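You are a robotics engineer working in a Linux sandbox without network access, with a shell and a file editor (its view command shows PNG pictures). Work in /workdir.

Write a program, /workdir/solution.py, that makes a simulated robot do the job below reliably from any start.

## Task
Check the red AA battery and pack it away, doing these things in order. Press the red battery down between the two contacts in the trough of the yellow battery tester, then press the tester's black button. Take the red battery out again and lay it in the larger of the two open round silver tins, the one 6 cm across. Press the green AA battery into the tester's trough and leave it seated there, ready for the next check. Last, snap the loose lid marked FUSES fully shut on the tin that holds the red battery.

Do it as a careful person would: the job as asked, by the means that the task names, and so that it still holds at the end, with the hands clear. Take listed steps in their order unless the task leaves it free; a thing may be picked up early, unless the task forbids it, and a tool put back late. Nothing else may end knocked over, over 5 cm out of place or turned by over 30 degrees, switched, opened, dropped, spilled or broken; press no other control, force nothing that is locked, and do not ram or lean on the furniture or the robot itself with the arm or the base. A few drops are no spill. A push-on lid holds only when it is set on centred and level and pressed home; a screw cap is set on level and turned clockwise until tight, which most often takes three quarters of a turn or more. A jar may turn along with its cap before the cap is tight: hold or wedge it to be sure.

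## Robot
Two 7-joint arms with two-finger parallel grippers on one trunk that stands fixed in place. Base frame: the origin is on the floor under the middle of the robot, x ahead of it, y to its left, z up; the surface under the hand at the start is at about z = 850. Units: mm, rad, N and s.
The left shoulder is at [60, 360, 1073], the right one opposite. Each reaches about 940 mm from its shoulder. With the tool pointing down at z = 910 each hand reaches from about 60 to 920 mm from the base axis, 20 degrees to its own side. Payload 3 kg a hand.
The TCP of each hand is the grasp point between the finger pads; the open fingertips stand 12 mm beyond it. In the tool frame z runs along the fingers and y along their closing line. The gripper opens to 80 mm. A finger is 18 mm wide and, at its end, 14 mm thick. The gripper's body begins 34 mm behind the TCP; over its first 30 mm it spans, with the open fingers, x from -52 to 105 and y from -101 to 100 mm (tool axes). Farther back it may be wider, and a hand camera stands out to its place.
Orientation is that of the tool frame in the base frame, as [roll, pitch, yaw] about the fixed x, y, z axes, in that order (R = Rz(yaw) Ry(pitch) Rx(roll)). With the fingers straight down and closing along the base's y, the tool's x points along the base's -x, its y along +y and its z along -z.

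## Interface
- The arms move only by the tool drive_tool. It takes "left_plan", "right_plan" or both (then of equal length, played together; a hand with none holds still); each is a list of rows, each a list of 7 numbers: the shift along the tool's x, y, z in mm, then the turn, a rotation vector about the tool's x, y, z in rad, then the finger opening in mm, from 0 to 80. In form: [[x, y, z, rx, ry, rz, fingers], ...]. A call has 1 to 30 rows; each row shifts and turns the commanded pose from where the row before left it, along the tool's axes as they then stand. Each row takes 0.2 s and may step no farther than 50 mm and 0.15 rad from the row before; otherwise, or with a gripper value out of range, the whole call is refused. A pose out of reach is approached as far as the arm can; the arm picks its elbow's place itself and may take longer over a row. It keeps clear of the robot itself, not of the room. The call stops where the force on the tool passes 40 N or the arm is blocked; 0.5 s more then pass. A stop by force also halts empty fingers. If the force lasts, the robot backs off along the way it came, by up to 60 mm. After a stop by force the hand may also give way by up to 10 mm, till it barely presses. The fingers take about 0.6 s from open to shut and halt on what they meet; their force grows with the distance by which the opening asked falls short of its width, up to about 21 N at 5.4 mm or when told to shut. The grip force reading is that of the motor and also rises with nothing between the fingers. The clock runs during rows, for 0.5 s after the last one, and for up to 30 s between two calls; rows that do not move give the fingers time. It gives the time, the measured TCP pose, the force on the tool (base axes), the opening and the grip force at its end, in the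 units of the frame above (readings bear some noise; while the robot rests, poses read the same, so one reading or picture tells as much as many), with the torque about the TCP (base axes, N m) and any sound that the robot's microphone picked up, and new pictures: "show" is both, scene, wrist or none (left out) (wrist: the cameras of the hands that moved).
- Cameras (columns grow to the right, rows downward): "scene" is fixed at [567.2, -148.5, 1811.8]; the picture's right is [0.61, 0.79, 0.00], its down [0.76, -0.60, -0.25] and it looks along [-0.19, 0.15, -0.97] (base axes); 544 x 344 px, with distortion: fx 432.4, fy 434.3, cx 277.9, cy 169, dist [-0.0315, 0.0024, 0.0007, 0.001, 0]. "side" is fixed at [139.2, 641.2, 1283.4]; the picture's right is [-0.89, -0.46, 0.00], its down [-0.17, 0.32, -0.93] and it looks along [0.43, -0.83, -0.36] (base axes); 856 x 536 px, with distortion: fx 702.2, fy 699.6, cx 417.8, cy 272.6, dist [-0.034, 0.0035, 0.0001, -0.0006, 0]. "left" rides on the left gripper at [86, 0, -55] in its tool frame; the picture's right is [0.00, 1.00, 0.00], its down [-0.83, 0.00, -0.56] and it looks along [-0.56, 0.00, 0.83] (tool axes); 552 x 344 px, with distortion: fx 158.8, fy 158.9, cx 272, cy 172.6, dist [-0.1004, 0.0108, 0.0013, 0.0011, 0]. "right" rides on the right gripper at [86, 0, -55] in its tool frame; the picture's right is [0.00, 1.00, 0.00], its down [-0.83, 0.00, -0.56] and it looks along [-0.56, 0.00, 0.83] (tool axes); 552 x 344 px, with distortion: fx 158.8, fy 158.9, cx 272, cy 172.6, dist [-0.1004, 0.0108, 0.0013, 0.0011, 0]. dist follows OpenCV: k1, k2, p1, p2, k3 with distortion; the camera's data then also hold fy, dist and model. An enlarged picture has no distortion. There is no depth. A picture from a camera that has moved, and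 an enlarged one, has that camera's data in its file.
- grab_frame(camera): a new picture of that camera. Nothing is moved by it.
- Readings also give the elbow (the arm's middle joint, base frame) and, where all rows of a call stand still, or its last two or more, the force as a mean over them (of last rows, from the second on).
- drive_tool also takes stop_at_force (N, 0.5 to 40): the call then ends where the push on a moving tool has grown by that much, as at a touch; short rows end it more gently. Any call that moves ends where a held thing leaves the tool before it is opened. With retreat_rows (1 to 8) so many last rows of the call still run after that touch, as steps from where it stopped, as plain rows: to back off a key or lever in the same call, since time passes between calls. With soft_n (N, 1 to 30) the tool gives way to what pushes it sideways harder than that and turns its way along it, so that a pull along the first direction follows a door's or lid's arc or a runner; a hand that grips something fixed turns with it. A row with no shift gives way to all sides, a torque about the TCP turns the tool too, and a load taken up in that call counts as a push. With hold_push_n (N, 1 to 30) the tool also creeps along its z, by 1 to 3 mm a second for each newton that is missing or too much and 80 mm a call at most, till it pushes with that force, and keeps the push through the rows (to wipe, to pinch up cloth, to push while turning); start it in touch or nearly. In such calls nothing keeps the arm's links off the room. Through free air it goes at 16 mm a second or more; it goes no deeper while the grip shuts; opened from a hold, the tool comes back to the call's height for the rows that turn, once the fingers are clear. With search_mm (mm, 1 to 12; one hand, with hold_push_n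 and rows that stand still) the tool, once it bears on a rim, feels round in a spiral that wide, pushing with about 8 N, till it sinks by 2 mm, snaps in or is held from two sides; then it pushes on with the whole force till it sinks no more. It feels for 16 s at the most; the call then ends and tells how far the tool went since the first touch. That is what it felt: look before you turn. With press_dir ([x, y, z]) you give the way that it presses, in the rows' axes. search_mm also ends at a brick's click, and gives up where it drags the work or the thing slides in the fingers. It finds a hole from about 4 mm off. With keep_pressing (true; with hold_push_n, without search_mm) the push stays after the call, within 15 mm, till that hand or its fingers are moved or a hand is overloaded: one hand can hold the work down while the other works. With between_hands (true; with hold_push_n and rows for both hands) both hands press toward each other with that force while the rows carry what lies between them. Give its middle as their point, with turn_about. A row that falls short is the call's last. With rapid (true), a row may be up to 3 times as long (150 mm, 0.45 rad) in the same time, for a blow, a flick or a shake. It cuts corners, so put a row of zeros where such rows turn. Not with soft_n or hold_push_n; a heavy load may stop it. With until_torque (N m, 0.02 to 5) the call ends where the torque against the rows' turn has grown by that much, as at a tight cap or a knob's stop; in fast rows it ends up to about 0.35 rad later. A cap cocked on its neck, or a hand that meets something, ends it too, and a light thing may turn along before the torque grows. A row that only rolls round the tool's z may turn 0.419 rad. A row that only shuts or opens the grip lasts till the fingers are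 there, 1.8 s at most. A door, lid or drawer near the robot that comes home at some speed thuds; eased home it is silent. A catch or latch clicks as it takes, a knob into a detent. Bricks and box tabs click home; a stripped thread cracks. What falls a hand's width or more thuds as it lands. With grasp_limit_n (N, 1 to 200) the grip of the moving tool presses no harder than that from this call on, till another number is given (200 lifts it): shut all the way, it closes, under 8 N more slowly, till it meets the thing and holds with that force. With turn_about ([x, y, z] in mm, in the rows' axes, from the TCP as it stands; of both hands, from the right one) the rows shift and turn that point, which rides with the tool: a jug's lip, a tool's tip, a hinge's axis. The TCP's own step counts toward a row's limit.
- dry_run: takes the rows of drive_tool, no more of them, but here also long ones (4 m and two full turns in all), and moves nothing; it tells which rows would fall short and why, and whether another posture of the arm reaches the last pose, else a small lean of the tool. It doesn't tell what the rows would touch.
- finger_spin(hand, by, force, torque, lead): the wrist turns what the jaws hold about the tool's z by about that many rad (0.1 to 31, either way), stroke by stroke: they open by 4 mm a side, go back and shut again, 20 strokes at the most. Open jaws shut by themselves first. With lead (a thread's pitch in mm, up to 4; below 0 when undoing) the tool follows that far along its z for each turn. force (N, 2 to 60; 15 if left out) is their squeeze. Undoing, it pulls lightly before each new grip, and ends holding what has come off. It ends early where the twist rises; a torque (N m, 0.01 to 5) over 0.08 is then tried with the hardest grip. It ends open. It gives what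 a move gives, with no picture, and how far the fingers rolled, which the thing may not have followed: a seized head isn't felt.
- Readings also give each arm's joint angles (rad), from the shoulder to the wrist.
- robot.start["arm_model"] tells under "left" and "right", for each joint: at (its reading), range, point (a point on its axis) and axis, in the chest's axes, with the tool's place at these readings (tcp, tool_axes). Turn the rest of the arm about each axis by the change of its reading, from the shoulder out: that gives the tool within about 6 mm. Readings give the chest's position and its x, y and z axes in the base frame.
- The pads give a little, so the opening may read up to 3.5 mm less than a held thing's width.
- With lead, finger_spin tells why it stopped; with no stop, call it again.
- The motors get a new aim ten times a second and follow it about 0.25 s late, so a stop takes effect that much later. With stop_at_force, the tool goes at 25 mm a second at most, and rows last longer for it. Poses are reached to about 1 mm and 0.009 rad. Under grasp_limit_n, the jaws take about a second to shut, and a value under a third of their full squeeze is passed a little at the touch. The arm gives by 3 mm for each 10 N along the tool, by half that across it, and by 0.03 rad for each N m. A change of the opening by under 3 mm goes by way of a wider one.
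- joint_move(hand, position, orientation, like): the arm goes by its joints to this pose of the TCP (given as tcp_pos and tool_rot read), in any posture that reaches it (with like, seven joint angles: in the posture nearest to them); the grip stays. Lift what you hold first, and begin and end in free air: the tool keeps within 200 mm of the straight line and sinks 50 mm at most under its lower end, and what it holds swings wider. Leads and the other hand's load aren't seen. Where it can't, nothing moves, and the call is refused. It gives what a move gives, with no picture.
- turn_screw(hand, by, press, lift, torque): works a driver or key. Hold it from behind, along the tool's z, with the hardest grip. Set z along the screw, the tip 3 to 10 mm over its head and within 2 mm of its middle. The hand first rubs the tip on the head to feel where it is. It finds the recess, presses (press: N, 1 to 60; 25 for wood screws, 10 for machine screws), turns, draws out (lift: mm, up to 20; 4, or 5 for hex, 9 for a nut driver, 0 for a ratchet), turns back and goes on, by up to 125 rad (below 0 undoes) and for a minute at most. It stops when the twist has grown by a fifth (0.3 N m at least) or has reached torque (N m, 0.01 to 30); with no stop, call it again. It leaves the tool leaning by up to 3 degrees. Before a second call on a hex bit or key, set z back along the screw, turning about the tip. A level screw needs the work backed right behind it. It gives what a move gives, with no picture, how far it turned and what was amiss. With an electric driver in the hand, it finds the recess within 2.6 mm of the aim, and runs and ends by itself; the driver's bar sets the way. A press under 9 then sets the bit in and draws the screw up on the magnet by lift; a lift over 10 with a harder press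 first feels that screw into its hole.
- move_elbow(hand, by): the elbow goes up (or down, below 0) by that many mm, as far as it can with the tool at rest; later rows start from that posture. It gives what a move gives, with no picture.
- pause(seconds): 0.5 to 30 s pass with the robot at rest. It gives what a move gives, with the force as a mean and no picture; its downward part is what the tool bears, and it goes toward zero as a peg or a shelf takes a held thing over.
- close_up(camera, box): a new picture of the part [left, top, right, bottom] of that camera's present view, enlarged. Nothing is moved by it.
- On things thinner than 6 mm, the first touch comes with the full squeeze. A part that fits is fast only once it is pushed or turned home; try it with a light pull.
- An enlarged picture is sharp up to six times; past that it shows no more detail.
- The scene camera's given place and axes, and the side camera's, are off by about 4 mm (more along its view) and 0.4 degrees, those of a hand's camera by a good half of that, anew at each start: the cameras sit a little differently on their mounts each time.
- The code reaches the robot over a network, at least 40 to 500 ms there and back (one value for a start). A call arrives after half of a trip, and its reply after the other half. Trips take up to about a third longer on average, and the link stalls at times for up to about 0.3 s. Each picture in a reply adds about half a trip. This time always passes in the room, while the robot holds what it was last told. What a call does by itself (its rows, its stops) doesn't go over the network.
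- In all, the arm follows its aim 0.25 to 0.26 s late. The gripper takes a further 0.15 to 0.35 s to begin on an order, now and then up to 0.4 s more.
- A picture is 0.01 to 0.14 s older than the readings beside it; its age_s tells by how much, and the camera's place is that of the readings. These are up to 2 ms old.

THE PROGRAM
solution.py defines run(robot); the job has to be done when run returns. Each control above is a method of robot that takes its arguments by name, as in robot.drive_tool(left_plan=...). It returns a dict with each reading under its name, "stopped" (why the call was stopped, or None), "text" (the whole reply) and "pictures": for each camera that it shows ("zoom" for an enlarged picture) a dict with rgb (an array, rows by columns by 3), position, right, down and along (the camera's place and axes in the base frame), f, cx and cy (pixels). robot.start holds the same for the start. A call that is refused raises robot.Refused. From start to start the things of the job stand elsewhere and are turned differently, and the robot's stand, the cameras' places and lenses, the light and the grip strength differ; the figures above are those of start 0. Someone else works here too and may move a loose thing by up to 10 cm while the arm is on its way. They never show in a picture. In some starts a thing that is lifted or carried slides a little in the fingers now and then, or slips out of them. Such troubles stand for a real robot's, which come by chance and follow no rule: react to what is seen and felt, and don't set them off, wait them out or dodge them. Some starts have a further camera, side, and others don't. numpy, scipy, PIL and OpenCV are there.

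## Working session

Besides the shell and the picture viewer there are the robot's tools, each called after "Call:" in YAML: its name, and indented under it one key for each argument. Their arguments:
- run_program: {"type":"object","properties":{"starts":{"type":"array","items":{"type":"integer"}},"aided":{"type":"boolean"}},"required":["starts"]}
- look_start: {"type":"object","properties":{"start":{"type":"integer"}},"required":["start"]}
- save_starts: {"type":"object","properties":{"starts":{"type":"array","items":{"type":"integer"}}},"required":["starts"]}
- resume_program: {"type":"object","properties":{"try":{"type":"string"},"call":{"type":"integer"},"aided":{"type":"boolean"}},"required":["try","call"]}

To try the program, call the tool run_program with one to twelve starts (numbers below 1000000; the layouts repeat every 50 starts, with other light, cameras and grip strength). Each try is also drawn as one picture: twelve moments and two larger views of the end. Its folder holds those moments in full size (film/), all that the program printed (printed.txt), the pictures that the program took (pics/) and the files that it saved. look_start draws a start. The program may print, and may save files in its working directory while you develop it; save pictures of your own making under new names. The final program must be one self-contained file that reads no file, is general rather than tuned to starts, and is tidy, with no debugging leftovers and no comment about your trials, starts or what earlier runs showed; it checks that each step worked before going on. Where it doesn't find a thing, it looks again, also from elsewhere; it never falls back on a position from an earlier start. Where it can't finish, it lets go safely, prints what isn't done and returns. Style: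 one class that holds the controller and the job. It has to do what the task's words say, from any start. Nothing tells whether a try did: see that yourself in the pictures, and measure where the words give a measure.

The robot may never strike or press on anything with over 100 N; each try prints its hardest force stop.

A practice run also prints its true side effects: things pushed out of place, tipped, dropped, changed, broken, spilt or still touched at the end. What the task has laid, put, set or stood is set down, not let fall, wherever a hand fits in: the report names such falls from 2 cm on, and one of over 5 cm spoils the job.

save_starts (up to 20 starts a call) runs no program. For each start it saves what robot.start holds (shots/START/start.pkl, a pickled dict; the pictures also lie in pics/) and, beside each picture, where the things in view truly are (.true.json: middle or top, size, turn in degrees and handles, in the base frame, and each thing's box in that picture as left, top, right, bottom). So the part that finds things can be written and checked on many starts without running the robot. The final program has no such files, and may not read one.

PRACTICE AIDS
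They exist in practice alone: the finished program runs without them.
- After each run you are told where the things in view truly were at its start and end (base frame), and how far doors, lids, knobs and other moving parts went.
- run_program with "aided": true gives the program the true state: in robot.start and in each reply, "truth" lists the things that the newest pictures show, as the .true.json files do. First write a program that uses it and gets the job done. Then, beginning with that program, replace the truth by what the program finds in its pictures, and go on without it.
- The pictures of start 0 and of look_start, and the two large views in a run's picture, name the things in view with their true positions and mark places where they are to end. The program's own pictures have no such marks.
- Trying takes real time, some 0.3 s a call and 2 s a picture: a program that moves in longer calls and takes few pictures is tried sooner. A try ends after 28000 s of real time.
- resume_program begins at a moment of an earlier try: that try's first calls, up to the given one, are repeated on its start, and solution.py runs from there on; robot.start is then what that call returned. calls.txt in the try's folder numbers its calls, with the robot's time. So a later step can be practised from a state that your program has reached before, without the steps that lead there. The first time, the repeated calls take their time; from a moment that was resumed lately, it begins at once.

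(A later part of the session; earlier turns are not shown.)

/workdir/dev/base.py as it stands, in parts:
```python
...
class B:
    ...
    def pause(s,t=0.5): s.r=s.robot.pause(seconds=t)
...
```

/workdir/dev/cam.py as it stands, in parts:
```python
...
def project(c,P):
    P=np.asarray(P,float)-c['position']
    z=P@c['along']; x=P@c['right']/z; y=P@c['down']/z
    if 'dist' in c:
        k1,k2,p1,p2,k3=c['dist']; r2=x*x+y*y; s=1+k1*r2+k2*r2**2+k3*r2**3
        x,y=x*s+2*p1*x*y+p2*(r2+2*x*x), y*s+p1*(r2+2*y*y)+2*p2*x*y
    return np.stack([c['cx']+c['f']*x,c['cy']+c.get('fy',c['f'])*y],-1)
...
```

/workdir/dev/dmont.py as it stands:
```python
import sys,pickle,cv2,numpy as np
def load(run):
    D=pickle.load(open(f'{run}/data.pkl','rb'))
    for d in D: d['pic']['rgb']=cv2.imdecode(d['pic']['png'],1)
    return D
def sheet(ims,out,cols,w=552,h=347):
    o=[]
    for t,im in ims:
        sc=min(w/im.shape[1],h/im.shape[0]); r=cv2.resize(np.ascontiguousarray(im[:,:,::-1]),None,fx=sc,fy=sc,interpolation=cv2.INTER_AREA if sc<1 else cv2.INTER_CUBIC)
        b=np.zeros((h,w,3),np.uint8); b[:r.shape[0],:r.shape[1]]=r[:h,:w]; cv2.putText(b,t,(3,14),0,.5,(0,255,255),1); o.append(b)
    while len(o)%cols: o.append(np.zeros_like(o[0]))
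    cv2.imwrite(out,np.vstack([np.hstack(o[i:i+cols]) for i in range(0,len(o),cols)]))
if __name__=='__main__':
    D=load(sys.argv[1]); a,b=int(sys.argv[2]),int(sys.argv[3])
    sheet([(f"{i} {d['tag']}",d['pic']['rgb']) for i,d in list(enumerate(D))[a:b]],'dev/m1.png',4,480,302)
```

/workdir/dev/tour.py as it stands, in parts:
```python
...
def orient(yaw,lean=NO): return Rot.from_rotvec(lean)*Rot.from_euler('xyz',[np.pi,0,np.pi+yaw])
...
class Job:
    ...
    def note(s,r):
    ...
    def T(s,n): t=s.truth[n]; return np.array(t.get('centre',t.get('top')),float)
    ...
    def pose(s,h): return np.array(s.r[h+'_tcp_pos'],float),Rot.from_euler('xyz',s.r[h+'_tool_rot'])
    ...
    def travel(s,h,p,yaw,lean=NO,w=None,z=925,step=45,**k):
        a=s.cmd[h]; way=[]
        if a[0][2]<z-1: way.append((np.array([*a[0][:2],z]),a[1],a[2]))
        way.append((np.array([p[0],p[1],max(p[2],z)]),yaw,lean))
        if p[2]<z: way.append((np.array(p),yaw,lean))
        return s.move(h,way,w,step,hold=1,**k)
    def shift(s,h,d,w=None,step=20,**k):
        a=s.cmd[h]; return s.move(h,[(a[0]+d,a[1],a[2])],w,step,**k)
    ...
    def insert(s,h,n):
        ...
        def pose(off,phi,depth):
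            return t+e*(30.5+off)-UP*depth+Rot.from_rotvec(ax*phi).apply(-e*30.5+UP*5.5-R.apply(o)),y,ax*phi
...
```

View /workdir/dev/m1.png

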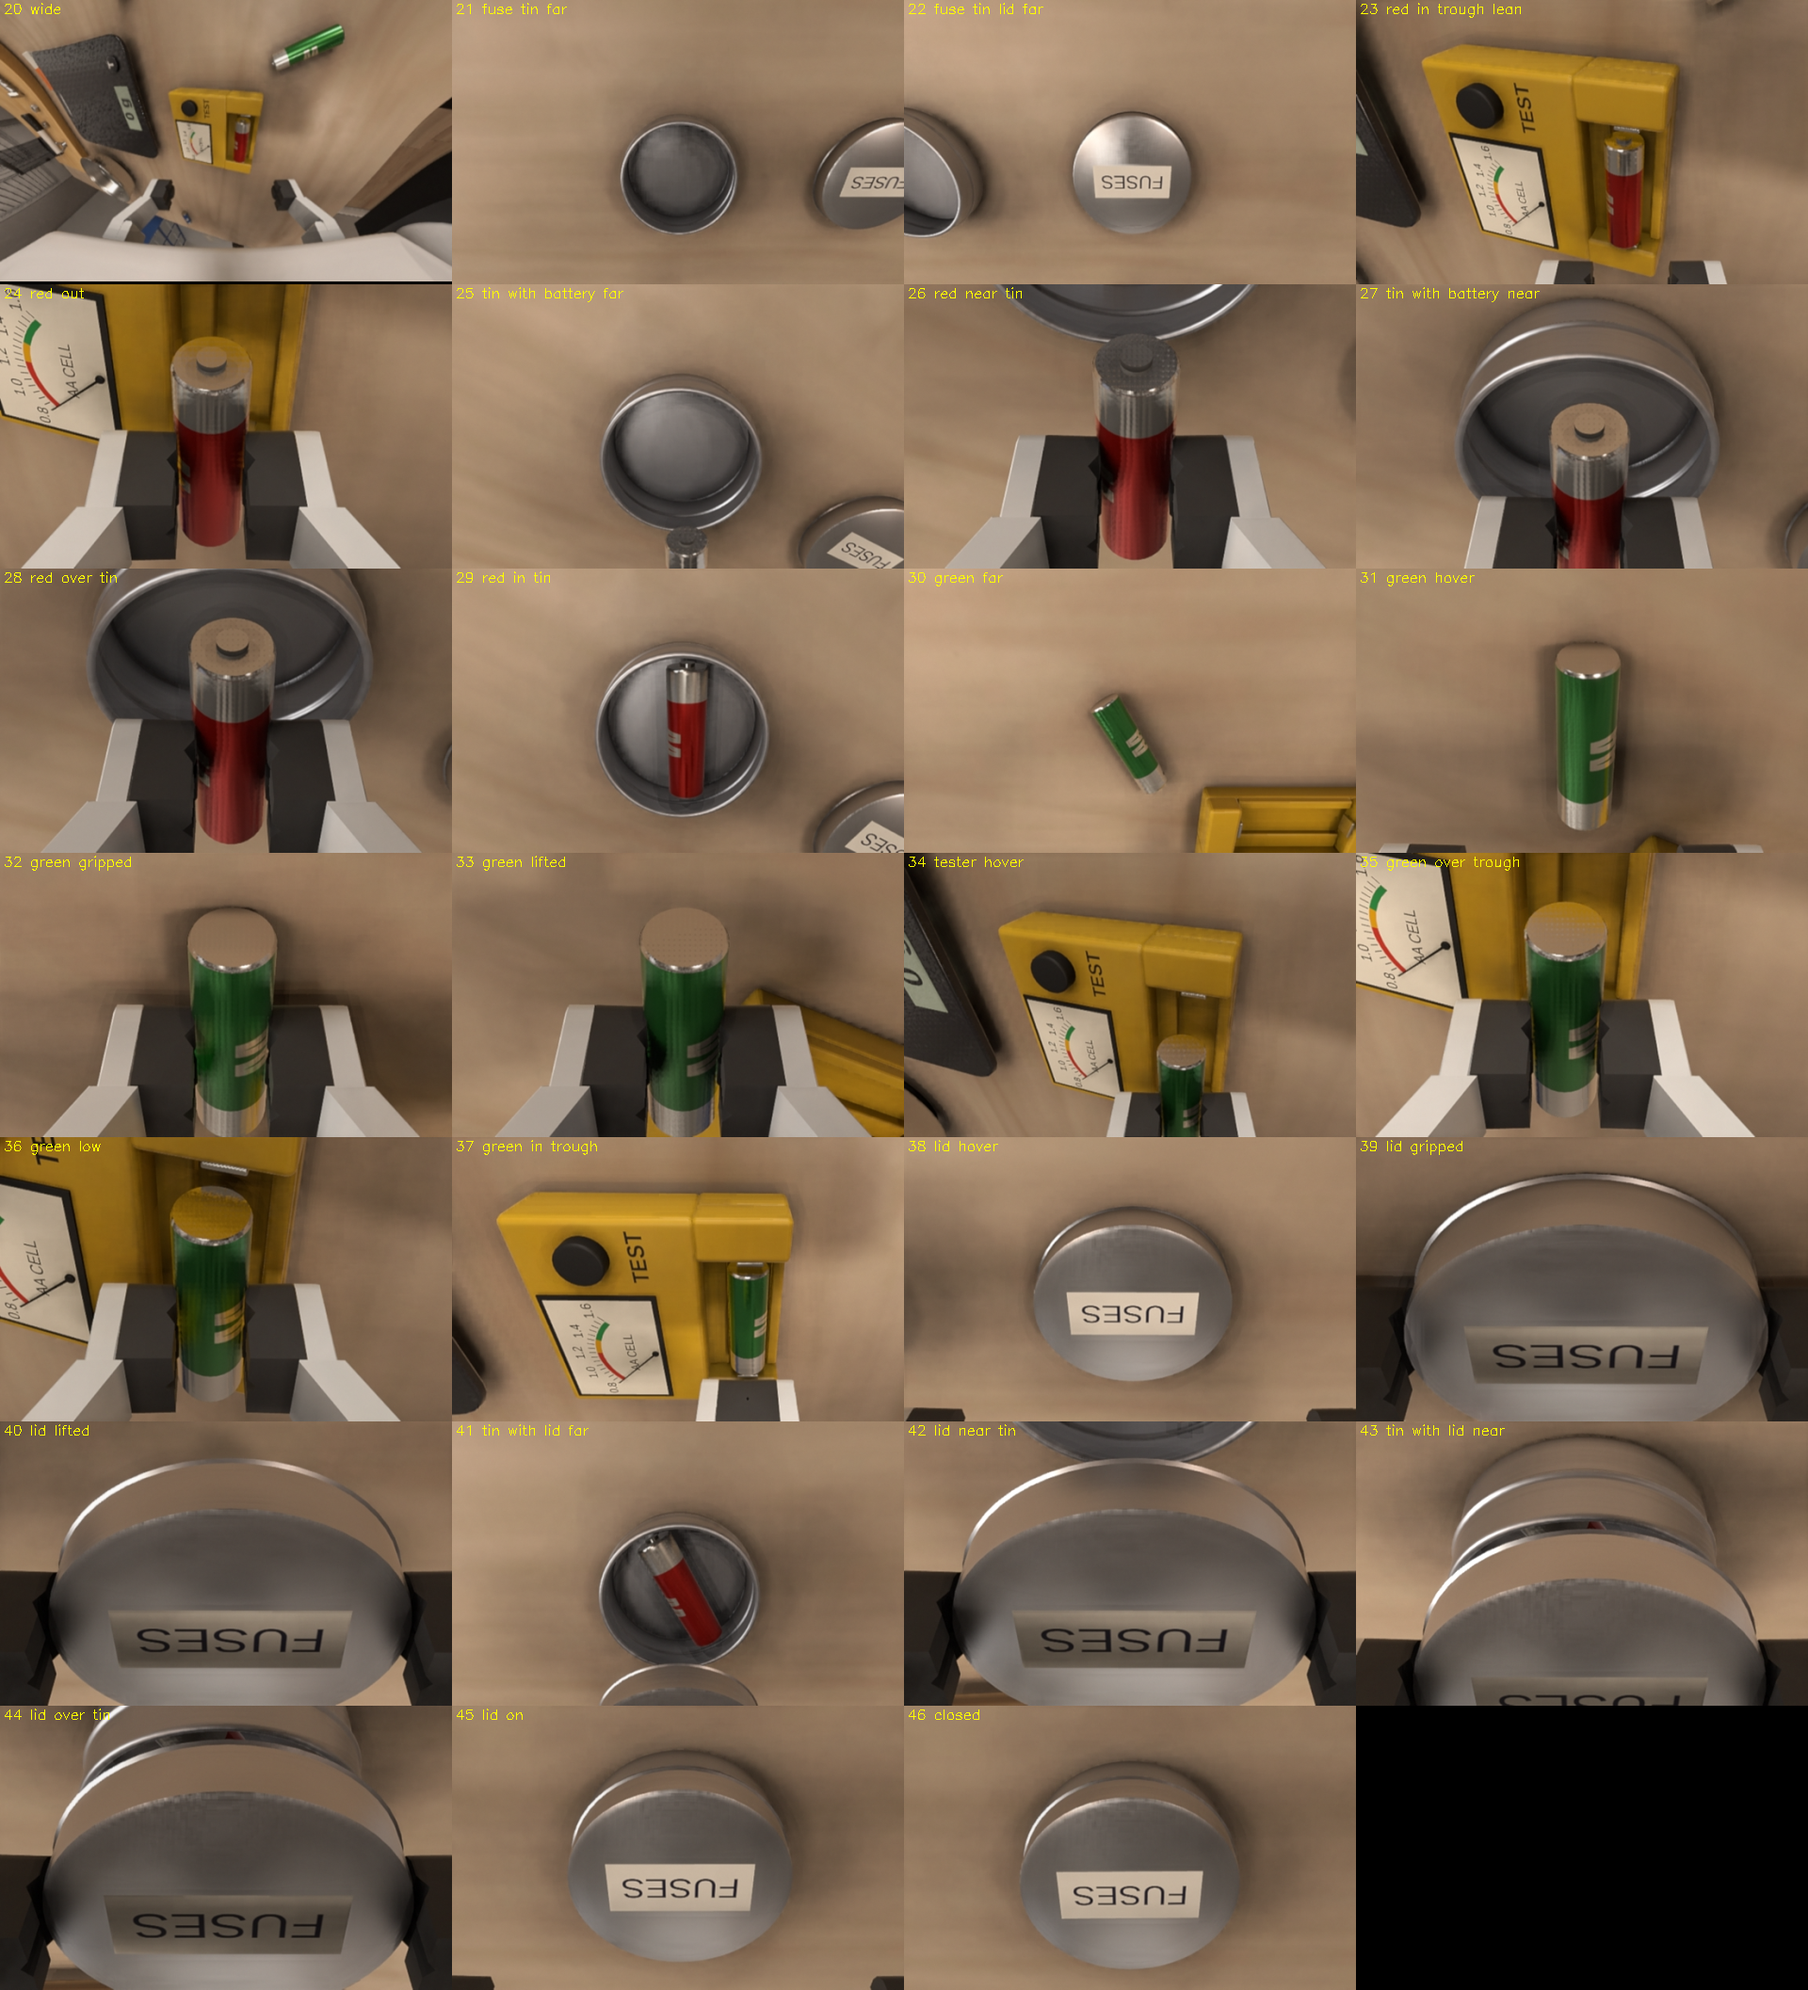

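```bash
cd /workdir && grep -rh "commanded pose" runs/*/printed.txt runs/*/calls.txt | sed 's/.*stopped in row [0-9]*//' | sort | uniq -c | sort -rn | head; head -c 1500 runs/013_start1/calls.txt; echo; cat runs/013_start2/log.txt | cut -c1-150; python3 - <<'E'
import json
for t in json.load(open('shots/3/pics/000_left.true.json'))['things']: print(t)
E
```

```text
     13  (left hand): the force on the tool changed by as much as was asked; the commanded pose now lies on the row's line, as far along as the tool got"]
      5  (right hand): the force on the tool changed by as much as was asked; the commanded pose now lies on the row's line, as far along as the tool got"]
      1  (right hand): the force on the tool passed its limit at 41 N (the readings are from after the stop); the commanded pose is now the measured one']
1 1.4 s drive_tool
2 1.6 s grab_frame
3 3.2 s drive_tool
4 3.4 s close_up
5 5.9 s drive_tool
6 6.0 s close_up
7 9.5 s drive_tool
8 9.6 s close_up
9 12.4 s drive_tool
10 12.6 s close_up
11 12.8 s grab_frame
12 16.2 s drive_tool
13 16.3 s close_up
14 18.6 s drive_tool
15 18.8 s close_up
16 20.2 s drive_tool
17 21.4 s drive_tool
18 21.6 s close_up
19 22.9 s drive_tool
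20 23.0 s close_up
21 25.4 s drive_tool
22 25.5 s close_up
23 25.7 s close_up
24 27.0 s drive_tool
25 27.1 s close_up
26 29.4 s drive_tool
27 30.2 s drive_tool
28 31.4 s drive_tool
29 32.8 s drive_tool
30 34.0 s drive_tool
31 34.1 s close_up
32 35.2 s drive_tool
33 37.1 s drive_tool
34 38.0 s drive_tool
35 39.5 s drive_tool
36 41.5 s drive_tool
37 41.6 s close_up
38 42.7 s drive_tool
39 46.1 s drive_tool
40 46.2 s grab_frame
41 49.6 s drive_tool
42 49.8 s close_up
43 52.3 s drive_tool
44 52.4 s close_up
45 55.9 s drive_tool
46 56.0 s close_up
47 58.8 s drive_tool
48 58.9 s close_up
49 59.1 s grab_frame
50 62.6 s drive_tool
51 62.7 s close_up
52 64.2 s drive_tool
53 64.3 s close_up
54 68.0 s drive_tool
55 68.1 s close_up
56 69.6 s drive_tool
57 71.5 s drive_tool
58 72.5 s drive_tool
59 74.3 s drive_tool
60 74.4 s close_up
61 78.7 s drive_tool
62 78.8 s close_up
63 79.0 s close_up
64 80.5 s drive_tool
65 80.6 s close_up
66 80.8 s close_up
67 83.6 s drive_tool
68 84.9 s drive_tool
69 86.1 s drive_tool
70 87.3 s drive_tool
71 87.4 s close_up
72 89.8 s drive_tool
73 90.0 s close_up
74 91.8 s drive_tool
75 92.0 s close_u
!! short 4.1 chest axes: [[1.0, -0.0001, -0.0001], [0.0001, 1.0, 0.0], [0.0001, 0.0, 1.0]] 3.9 [728.8  67.1 939.7] F [-0.8, 0.5, -0.2] w 80.1 0.2 
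!! short 5.0 chest axes: [[1.0, 0.0, 0.0], [0.0, 1.0, 0.0], [0.0, 0.0, 1.0]] 6.5 [ 682.1   63.  1033.3] F [1.3, 0.2, -0.1] w 80.1 0.0 
grip 0 22.9 [624.1 247.  864.3] F [-0.4, -0.4, -0.7] w 13.3 23.5 
  inhand red gripped [ 0.1 -0.1  7.3] 123.0 1 [850.0, 865.0] w 13.3
  inhand red lifted [ 0.  -0.   7.6] 123.0 1 [889.0, 904.0] w 13.3
  inhand red over trough [ 0.5 -0.1  7.6] 90.0 17 [892.0, 910.0] w 13.3
  inhand red low [ 0.2 -0.2  6.7] 90.0 17 [876.0, 894.0] w 13.3
insert 31.5 [657.4  18.7 880.6] F [0.6, 0.3, 0.7] w 13.3 23.4 stopped in row 8 (left hand): the force on the tool changed by as much as was asked; the
grip 19 33.9 [657.6  19.6 881.7] F [-0.3, -0.4, -0.8] w 19.5 0.0 
  [660.  20. 869.] [662.  20. 862.]
press 39.8 [661.6  19.9 888.3] F [0.1, -0.6, 0.4] w 0.0 16.1 stopped in row 5 (left hand): the force on the tool changed by as much as was asked; the 
    heard: click, click
button 44.1 [714.2 -11.3 888.3] F [0.8, -0.1, 2.9] w 0.0 15.8 stopped in row 7 (left hand): the force on the tool changed by as much as was asked; the
  3.2
!! short 3.1 chest axes: [[1.0, 0.0, -0.0001], [0.0, 1.0, 0.0], [0.0001, 0.0, 1.0]] 45.4 [713.9 -11.2 910.2] F [-0.1, -0.9, 0.5] w 0.0 15.5 
!! short 6.7 chest axes: [[1.0, 0.0001, 0.0], [-0.0001, 1.0, -0.0001], [0.0, 0.0001, 1.0]] 49.2 [ 429.8  404.6 1094.8] F [0.1, -0.2, 0.9] w 0.0 15.9 
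!! short 3.3 chest axes: [[1.0, 0.0001, 0.0], [-0.0001, 1.0, 0.0], [0.0, 0.0, 1.0]] 52.9 [723.9  -9.1 938.2] F [-0.4, -0.2, 0.2] w 80.1 0.0 
!! short 4.1 chest axes: [[1.0, 0.0, 0.0], [0.0, 1.0, 0.0], [0.0, 0.0, 1.0]] 68.0 [ 678.8 -262.6  952.9] F [-0.3, 0.0, 0.0] w 80.1 0.0 
!! short 3.8 chest axes: [[1.0, 0.0, 0.0], [0.0, 1.0, 0.0], [0.0, 0.0, 1.0]] 73.8 [659.8  24.6 887.2] F [-0.6, -0.3, -0.1] w 23.0 0.0 
reach 75.4 [661.2  24.5 881.9] F [-0.3, 0.7, -0.2] w 23.0 0.0 stopped in row 5 (right hand): the force on the tool changed by as much as was asked; th
  depth -0.0
grip 0 76.6 [659.9  24.8 881.9] F [-0.3, 0.4, 0.0] w 12.8 23.2 
  inhand red out [ 1.7 -0.3 13.3] 90.0 7 [888.0, 904.0] w 12.8
  inhand red near tin [ 1.9  0.6 12.4] 29.0 9 [888.0, 905.0] w 12.8
  inhand red over tin [ 3.  -0.3 13.4] 29.0 9 [879.0, 896.0] w 12.8
lay 87.2 [ 530.1 -195.2  874.1] F [0.1, -0.1, 0.7] w 12.8 23.3 stopped in row 11 (right hand): the force on the tool changed by as much as was asked; 
grip 20 88.7 [ 529.3 -194.6  874.2] F [0.1, -0.5, -0.5] w 19.7 0.0 
  [ 529. -197.  861.] [ 529. -195.  862.]
!! short 4.6 chest axes: [[1.0, 0.0001, 0.0], [-0.0001, 1.0, 0.0], [0.0, 0.0, 1.0]] 93.2 [602.6 -46.1 945.6] F [0.5, 0.3, -0.3] w 80.0 0.0 
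!! short 4.5 chest axes: [[1.0, 0.0, 0.0], [0.0, 1.0, 0.0], [0.0, 0.0, 1.0]] 97.1 [582.6 -46.7 909.1] F [1.4, 0.5, -0.1] w 39.7 0.0 
grip 0 100.0 [582.8 -42.7 864.8] F [1.2, 0.7, 0.1] w 13.4 22.2 
  inhand green gripped [1.3 0.1 7.8] 102.0 0 [850.0, 865.0] w 13.4
!! short 6.0 chest axes: [[1.0, 0.0, 0.0], [0.0, 1.0, 0.0], [0.0, 0.0, 1.0]] 101.4 [579.8 -42.4 900.4] F [0.3, 0.3, -0.9] w 13.4 23.3 
  inhand green lifted [1.6 0.2 7.4] 102.0 0 [886.0, 900.0] w 13.4
!! short 4.8 chest axes: [[1.0, 0.0001, 0.0001], [-0.0001, 1.0, 0.0], [-0.0001, 0.0, 1.0]] 103.7 [661.2  17.8 911.7] F [-1.0, -0.7, -0.1] w 13.4 23.4 
  inhand green over trough [1.8 0.5 7.9] 90.0 17 [895.0, 914.0] w 13.4
  inhand green low [1.8 0.4 7.3] 90.0 17 [875.0, 893.0] w 13.4
insert 108.0 [657.9  23.6 880.8] F [-0.2, 0.0, -0.8] w 13.4 22.9 stopped in row 8 (right hand): the force on the tool changed by as much as was asked;
grip 19 110.1 [658.7  23.2 881.8] F [0.8, 0.4, -0.2] w 19.5 0.1 
  [661.  22. 869.] [662.  20. 862.]
press 116.0 [663.4  20.2 888.3] F [-0.4, -1.3, -0.5] w 0.0 16.4 stopped in row 5 (right hand): the force on the tool changed by as much as was asked; 
!! short 3.6 chest axes: [[1.0, 0.0, 0.0], [0.0, 1.0, 0.0], [0.0, 0.0, 1.0]] 120.2 [ 637.6 -259.   917.5] F [0.4, -0.4, -0.2] w 80.0 0.1 
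grip 0 123.9 [ 638.6 -261.9  864.2] F [1.0, 0.0, 0.2] w 62.7 22.7 
  inhand lid gripped [-1.4 -0.1  8.2] -90.0 0 [850.0, 861.0] w 62.7
  inhand lid lifted [-1.5  0.   8.9] -90.0 0 [891.0, 902.0] w 62.7
  inhand lid near tin [-0.8 -0.6  8. ] -90.0 0 [893.0, 904.0] w 62.7
  inhand lid over tin [-1.1  0.2  8. ] -90.0 10 [883.0, 905.0] w 62.7
hook 134.8 [ 534.3 -195.6  882.4] F [-0.4, 0.7, -0.3] w 62.7 22.7 
seat 136.3 [ 535.4 -196.1  879. ] F [0.1, -0.1, 0.7] w 62.7 22.9 stopped in row 4 (right hand): the force on the tool changed by as much as was asked;
    heard: snap
grip 80 137.5 [ 535.4 -196.1  879. ] F [-1.0, 0.0, -0.5] w 80.3 0.0 
top 141.7 [ 536.5 -197.   888.8] F [0.0, -0.4, 1.0] w 0.1 16.2 stopped in row 5 (right hand): the force on the tool changed by as much as was asked; t
pressed 145.3 [ 537.8 -195.6  888.1] F [-1.9, -1.8, 22.4] w 0.1 16.2 
!! short 11.0 chest axes: [[1.0, 0.0, -0.0001], [0.0, 1.0, 0.0001], [0.0001, -0.0001, 1.0]] 146.3 [ 535.5 -196.2  902.4] F [-0.8, -1.0, -1.2] w 0.1 16
  [ 538. -195.  871.] [865.0, 876.0] [ 537. -195.  862.]
{'name': 'aa battery', 'centre': [640.0, 200.0, 857.0], 'size': [50.0, 14.0, 15.0], 'yaw': -90.0, 'tilt': 0, 'foot_top_z': [850.0, 864.0], 'box': [255, 162, 273, 167]}
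{'name': 'cell tester trough', 'top': [661.0, 70.0, 862.0], 'size': [56.0, 16.0], 'yaw': -90.0}
{'name': 'cell tester test button', 'centre': [715.0, 39.0, 876.0], 'handles': [[715.0, 39.0, 879.0]], 'moves': 'slides', 'axis': [0.0, 0.0, -1.0], 'now': -0.0, 'shut_open': [0.0, 5.0]}
{'name': 'fuse tin', 'centre': [715.0, -72.0, 862.0], 'size': [62.0, 62.0, 24.0], 'yaw': -125.0, 'tilt': 0, 'foot_top_z': [850.0, 874.0], 'box': [169, 177, 191, 196]}
{'name': 'aa battery', 'centre': [593.0, -28.0, 857.0], 'size': [50.0, 14.0, 15.0], 'yaw': 30.0, 'tilt': 0, 'foot_top_z': [850.0, 864.0], 'box': [174, 143, 190, 159]}
{'name': 'fuse tin lid', 'centre': [640.0, -210.0, 856.0], 'size': [63.0, 63.0, 11.0], 'yaw': -90.0, 'tilt': 0, 'foot_top_z': [850.0, 861.0], 'box': [122, 156, 144, 175]}
{'name': 'cell tester plunger contact', 'centre': [661.0, 38.0, 869.0], 'moves': 'slides', 'axis': [0.0, 1.0, 0.0], 'now': 0.0, 'shut_open': [0.0, 7.0]}
{'name': 'cell tester', 'centre': [694.0, 70.0, 862.0], 'size': [90.0, 92.0, 24.0], 'yaw': -90.0, 'tilt': 0, 'foot_top_z': [850.0, 874.0], 'box': [203, 166, 239, 195]}
{'name': 'pick-up magnet', 'centre': [790.0, -80.0, 872.0], 'size': [25.0, 25.0, 45.0], 'yaw': -90.0, 'tilt': 0, 'foot_top_z': [850.0, 895.0], 'box': [178, 198, 190, 213]}
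{'name': 'silver disc tin', 'centre': [887.0, -428.0, 871.0], 'size': [40.0, 40.0, 19.0], 'yaw': -90.0, 'tilt': 0, 'foot_top_z': [862.0, 881.0], 'box': [108, 215, 121, 225]}
```

```bash
cd /workdir && python3 - <<'E'
import pickle
for s in range(0,30,3):
    st=pickle.load(open(f'shots/{s}/start.pkl','rb')); print(s,st['left_tcp_pos'],st['left_tool_rot'],st['right_tcp_pos'],st['right_tool_rot'])
print(st.keys()); print(st['pictures']['left'].keys())
E
cat > /tmp/exp.py <<'E'
class Exp(Job):
    def move(s,h,way,w=None,step=45,hold=0,**k):
        w=s.w[h] if w is None else w; s.w[h]=w; rows=[]; a=s.cmd[h]
        for b in way:
            turn=abs(b[1]-a[1])+np.linalg.norm(b[2]-a[2]); n=int(max(1,np.ceil(np.linalg.norm(b[0]-a[0])/step),np.ceil(turn/.145)))
            Rs=[orient(a[1]+(b[1]-a[1])*t,a[2]+(b[2]-a[2])*t) for t in np.linspace(0,1,n+1)]
            rows+=[[*R0.inv().apply((b[0]-a[0])/n),*(R0.inv()*R1).as_rotvec(),w] for R0,R1 in zip(Rs,Rs[1:])]; a=b
        rows=np.array(rows+[[0]*6+[w]]*hold,float).tolist(); s.cmd[h]=a
        for i in range(0,len(rows),30):
            s.r=s.robot.drive_tool(**{h+'_plan':rows[i:i+30]},**k); s.note(s.r)
        s.err(h,'move n=%d'%len(rows))
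    def err(s,h,tag):
        p,R=s.pose(h); a=s.cmd[h]
        print(tag,s.r['time'],a[0],'err',p-a[0],(R*orient(a[1],a[2]).inv()).as_rotvec()*1000,file=s.f)
    def run(s):
        h='left'; g=1; D=s.T('cell tester trough')+[55,10,12]
        for y,b,t in[(0,-15,(10,40,65)),(-45,0,(-30,30,160)),(-140,12,(-60,15,80)),(-90,-16,(-50,0,60))]:
            s.travel(h,D+[t[0],t[1]*g,t[2]],np.radians(y*g),np.radians([0,b,0]),80)
            for i in range(2):
                s.r=s.robot.pause(seconds=.5); s.err(h,'   pause')
        for i in range(3): s.shift(h,NO)
        for d in ([0,0,-10],[0,0,-5],[0,0,-2],[0,0,-2],[1,0,0],[1,0,0],[-1,0,0],[-1,0,0],[0,1,0],[0,1,0],[0,-1,0],[0,-1,0],[0,0,20],[0,0,-20],[0,0,20],[0,0,-20]): s.shift(h,np.array(d,float),step=4)
def run(robot):
    j=Exp(robot)
    try: j.run()
    finally: j.f.close()
E
cat dev/tour.py /tmp/exp.py > solution.py
```

```text
0 [644.3, 175.3, 1124.7] [-3.142, 0.0, 3.142] [556.6, -326.6, 1098.1] [3.141, 0.0, 3.142]
3 [491.5, 220.7, 1186.8] [3.141, 0.0, 3.142] [580.6, -296.0, 1167.9] [3.142, 0.0, -3.141]
6 [572.5, 176.6, 1088.7] [-3.141, 0.0, 3.142] [472.7, -355.1, 1128.8] [-3.141, 0.0, -3.141]
9 [571.7, 137.5, 1185.7] [3.141, 0.0, 3.142] [506.9, -326.2, 1089.2] [-3.141, 0.0, 3.141]
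12 [499.4, 148.1, 1141.3] [-3.141, 0.0, 3.142] [506.9, -200.2, 1185.6] [3.142, 0.0, -3.141]
15 [569.3, 158.6, 1087.5] [-3.142, 0.0, -3.141] [501.5, -356.0, 1119.0] [3.142, 0.0, 3.142]
18 [584.7, 263.9, 1092.2] [3.141, 0.0, -3.141] [618.3, -203.1, 1102.3] [3.142, 0.0, -3.142]
21 [509.5, 86.2, 1187.0] [-3.141, 0.0, 3.142] [490.0, -332.2, 1128.3] [3.141, 0.0, -3.141]
24 [521.4, 124.7, 1169.9] [3.141, 0.0, -3.141] [515.2, -319.8, 1163.6] [3.141, 0.0, -3.142]
27 [498.6, 192.6, 1105.2] [3.142, 0.0, 3.141] [538.0, -271.3, 1181.1] [-3.141, 0.0, -3.141]
dict_keys(['stopped', 'text', 'time', 'left_tcp_pos', 'left_tool_rot', 'left_force', 'left_torque', 'left_width', 'left_grasp_force', 'left_joint angles', 'left_elbow', 'right_tcp_pos', 'right_tool_rot', 'right_force', 'right_torque', 'right_width', 'right_grasp_force', 'right_joint angles', 'right_elbow', 'chest position', 'chest axes', 'pictures', 'arm_model'])
dict_keys(['position', 'right', 'down', 'along', 'f', 'cx', 'cy', 'fy', 'dist', 'model', 'age_s', 'rgb'])
```

Call:
run_program:
  starts: [1]
  aided: true

```text
start 1: the program ran to its end; ended at 39 s after 31 calls; force stops 0; side effects: none; picture: runs/014_start1/film.png
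truly, at the start (base frame, mm): aa battery middle [621.0, 229.0, 857.0], turned 133.0 degrees; cell tester trough top [611.0, 70.0, 862.0], turned -90.0 degrees; cell tester test button middle [665.0, 39.0, 876.0], slid to -0.0 (shut 0.0, open 5.0); fuse tin middle [587.0, -325.0, 862.0], turned 63.0 degrees; aa battery middle [574.0, -14.0, 857.0], turned -151.0 degrees; cell tester spring contact middle [611.0, 100.0, 869.0], slid to -0.0 (shut 0.0, open 1.0); cell tester middle [644.0, 70.0, 862.0], turned -90.0 degrees; aa battery middle [737.0, 350.0, 857.0], turned -82.0 degrees; fuse tin lid middle [590.0, -210.0, 856.0], turned -90.0 degrees; kitchen scale tare button middle [764.0, -5.0, 869.0], slid to -0.0 (shut 0.0, open 2.0); kitchen scale middle [850.0, 50.0, 859.0], turned -90.0 degrees; steel parts dish middle [925.0, 235.0, 871.0], turned -90.0 degrees; screw tin lid middle [880.0, 375.0, 867.0], turned -90.0 degrees; pick-up magnet middle [740.0, -80.0, 872.0], turned -90.0 degrees; screw tin middle [880.0, 375.0, 861.0], turned -90.0 degrees
truly, at the end (base frame, mm): aa battery middle [621.0, 229.0, 857.0], turned 133.0 degrees; cell tester trough top [611.0, 70.0, 862.0], turned -90.0 degrees; cell tester test button middle [665.0, 39.0, 876.0], slid to -0.0 (shut 0.0, open 5.0); fuse tin middle [587.0, -325.0, 862.0], turned 63.0 degrees; aa battery middle [574.0, -14.0, 857.0], turned -151.0 degrees; cell tester spring contact middle [611.0, 100.0, 869.0], slid to -0.0 (shut 0.0, open 1.0); cell tester middle [644.0, 70.0, 862.0], turned -90.0 degrees; kitchen scale tare button middle [764.0, -5.0, 869.0], slid to -0.0 (shut 0.0, open 2.0); pick-up magnet middle [740.0, -80.0, 872.0], turned -90.0 degrees; kitchen scale middle [850.0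, 50.0, 859.0], turned -90.0 degrees; fuse tin lid middle [590.0, -210.0, 856.0], turned -90.0 degrees; aa battery middle [737.0, 350.0, 857.0], turned -82.0 degrees; steel parts dish middle [925.0, 235.0, 871.0], turned -90.0 degrees; eraser middle [985.0, -5.0, 856.0], turned -82.0 degrees; screw tin lid middle [880.0, 375.0, 867.0], turned -90.0 degrees; screw tin middle [880.0, 375.0, 861.0], turned -90.0 degrees
truly, parts that move: cell tester test button slides from 0 (shut) to 5 (open) mm: -0 at the start, -0 to -0 on the way, -0 at the end; cell tester spring contact slides from 0 (shut) to 1 (open) mm: -0 at the start, -0 to -0 on the way, -0 at the end; kitchen scale tare button slides from 0 (shut) to 2 (open) mm: -0 at the start, -0 to -0 on the way, -0 at the end
```

```bash
cd /workdir && cat $(ls -d runs/* | tail -1)/log.txt
```

```text
move n=5 1.6 [676. 120. 939.] err [-2.1 -0.9 -1.2] [-0.6  1.8  1.4]
   pause 2.7 [676. 120. 939.] err [-1.9 -0.8 -1.1] [-1.5  1.8  1.2]
   pause 3.8 [676. 120. 939.] err [-1.9 -0.7 -1.1] [-1.5  1.8  1.2]
move n=9 6.3 [ 636.  110. 1034.] err [-0.5 -0.2  0.7] [-1.8  0.4 -0.2]
   pause 7.4 [ 636.  110. 1034.] err [-0.4 -0.3  0.6] [-1.8  0.4 -0.2]
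   pause 8.5 [ 636.  110. 1034.] err [-0.4 -0.3  0.5] [-1.8  0.4 -0.2]
move n=14 11.9 [606.  95. 954.] err [-0.9 -0.1 -0.7] [-0.5 -4.3  0.5]
   pause 13.0 [606.  95. 954.] err [-0.9 -0.2 -0.6] [-0.5 -4.3  2.5]
   pause 14.1 [606.  95. 954.] err [-0.9 -0.2 -0.6] [-0.5 -4.3  2.5]
move n=11 17.0 [616.  80. 934.] err [-0.3 -0.3  0.8] [-3.  -1.3  1.2]
   pause 18.1 [616.  80. 934.] err [-0.4 -0.2  0.7] [-2.  -1.3  1.2]
   pause 19.2 [616.  80. 934.] err [-0.4 -0.2  0.7] [-2.  -1.3  1.2]
move n=1 20.0 [616.  80. 934.] err [-0.4 -0.2  0.7] [-2.  -1.3  1.2]
move n=1 20.8 [616.  80. 934.] err [-0.4 -0.2  0.7] [-2.  -1.3  1.2]
move n=1 21.6 [616.  80. 934.] err [-0.4 -0.2  0.7] [-2.  -1.3  1.2]
move n=3 22.9 [616.  80. 924.] err [-0.2 -0.1 -0.2] [-2.  -1.3  1.2]
move n=2 23.9 [616.  80. 919.] err [ 0.  -0.4  0.2] [-2.  -1.3  1.2]
move n=1 24.7 [616.  80. 917.] err [-0.1 -0.6 -0.1] [-2.  -1.3  1.2]
move n=1 25.5 [616.  80. 915.] err [ 0.1 -0.5  0.1] [-2.  -1.3  1.2]
move n=1 26.3 [617.  80. 915.] err [ 0.7 -0.3 -0.8] [-2.  -1.3  1.2]
move n=1 27.2 [618.  80. 915.] err [ 0.5 -0.2 -0.7] [-2.  -1.3  1.2]
move n=1 28.0 [617.  80. 915.] err [ 0.4 -0.3 -0.6] [-2.  -1.3  1.2]
move n=1 28.8 [616.  80. 915.] err [ 0.3  0.3 -0.7] [-2.  -1.3  1.2]
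move n=1 29.6 [616.  81. 915.] err [ 0.   0.3 -0.6] [-2.  -1.3  1.2]
move n=1 30.4 [616.  82. 915.] err [ 0.1  0.5 -0.7] [-2.  -1.3  1.2]
move n=1 31.3 [616.  81. 915.] err [-0.6 -0.2 -1.5] [-2.  -1.3  1.2]
move n=1 32.1 [616.  80. 915.] err [-0.4 -0.3 -1.5] [-2.  -1.3  1.2]
move n=5 33.7 [616.  80. 935.] err [-0.1 -0.6 -0.7] [-2.  -1.3  1.2]
move n=5 35.3 [616.  80. 915.] err [-0.5  0.4  0.7] [-2.  -1.3  1.2]
move n=5 36.9 [616.  80. 935.] err [ 0.1 -0.7 -1. ] [-2.  -1.3  1.2]
move n=5 38.6 [616.  80. 915.] err [ 0.2  0.1 -0.1] [-2.  -1.3  1.2]
```

```bash
cd /workdir && python3 - <<'E'
import sys; sys.path.insert(0,'dev')
from cam import *
from dmont import sheet
ims=[]
for s in range(30):
    c=load(f'shots/{s}/pics/000_right.png')
    X,Y=np.meshgrid(np.arange(380,950,2.),np.arange(-520,420,2.),indexing='ij')
    uv=project(c,np.stack([X,Y,np.full_like(X,860)],-1)).astype(np.float32)
    ims.append((str(s),cv2.remap(c['rgb'],uv[...,0],uv[...,1],cv2.INTER_CUBIC)))
sheet(ims,'dev/m1.png',5,380,230)
E
```

```text
(no output)
```

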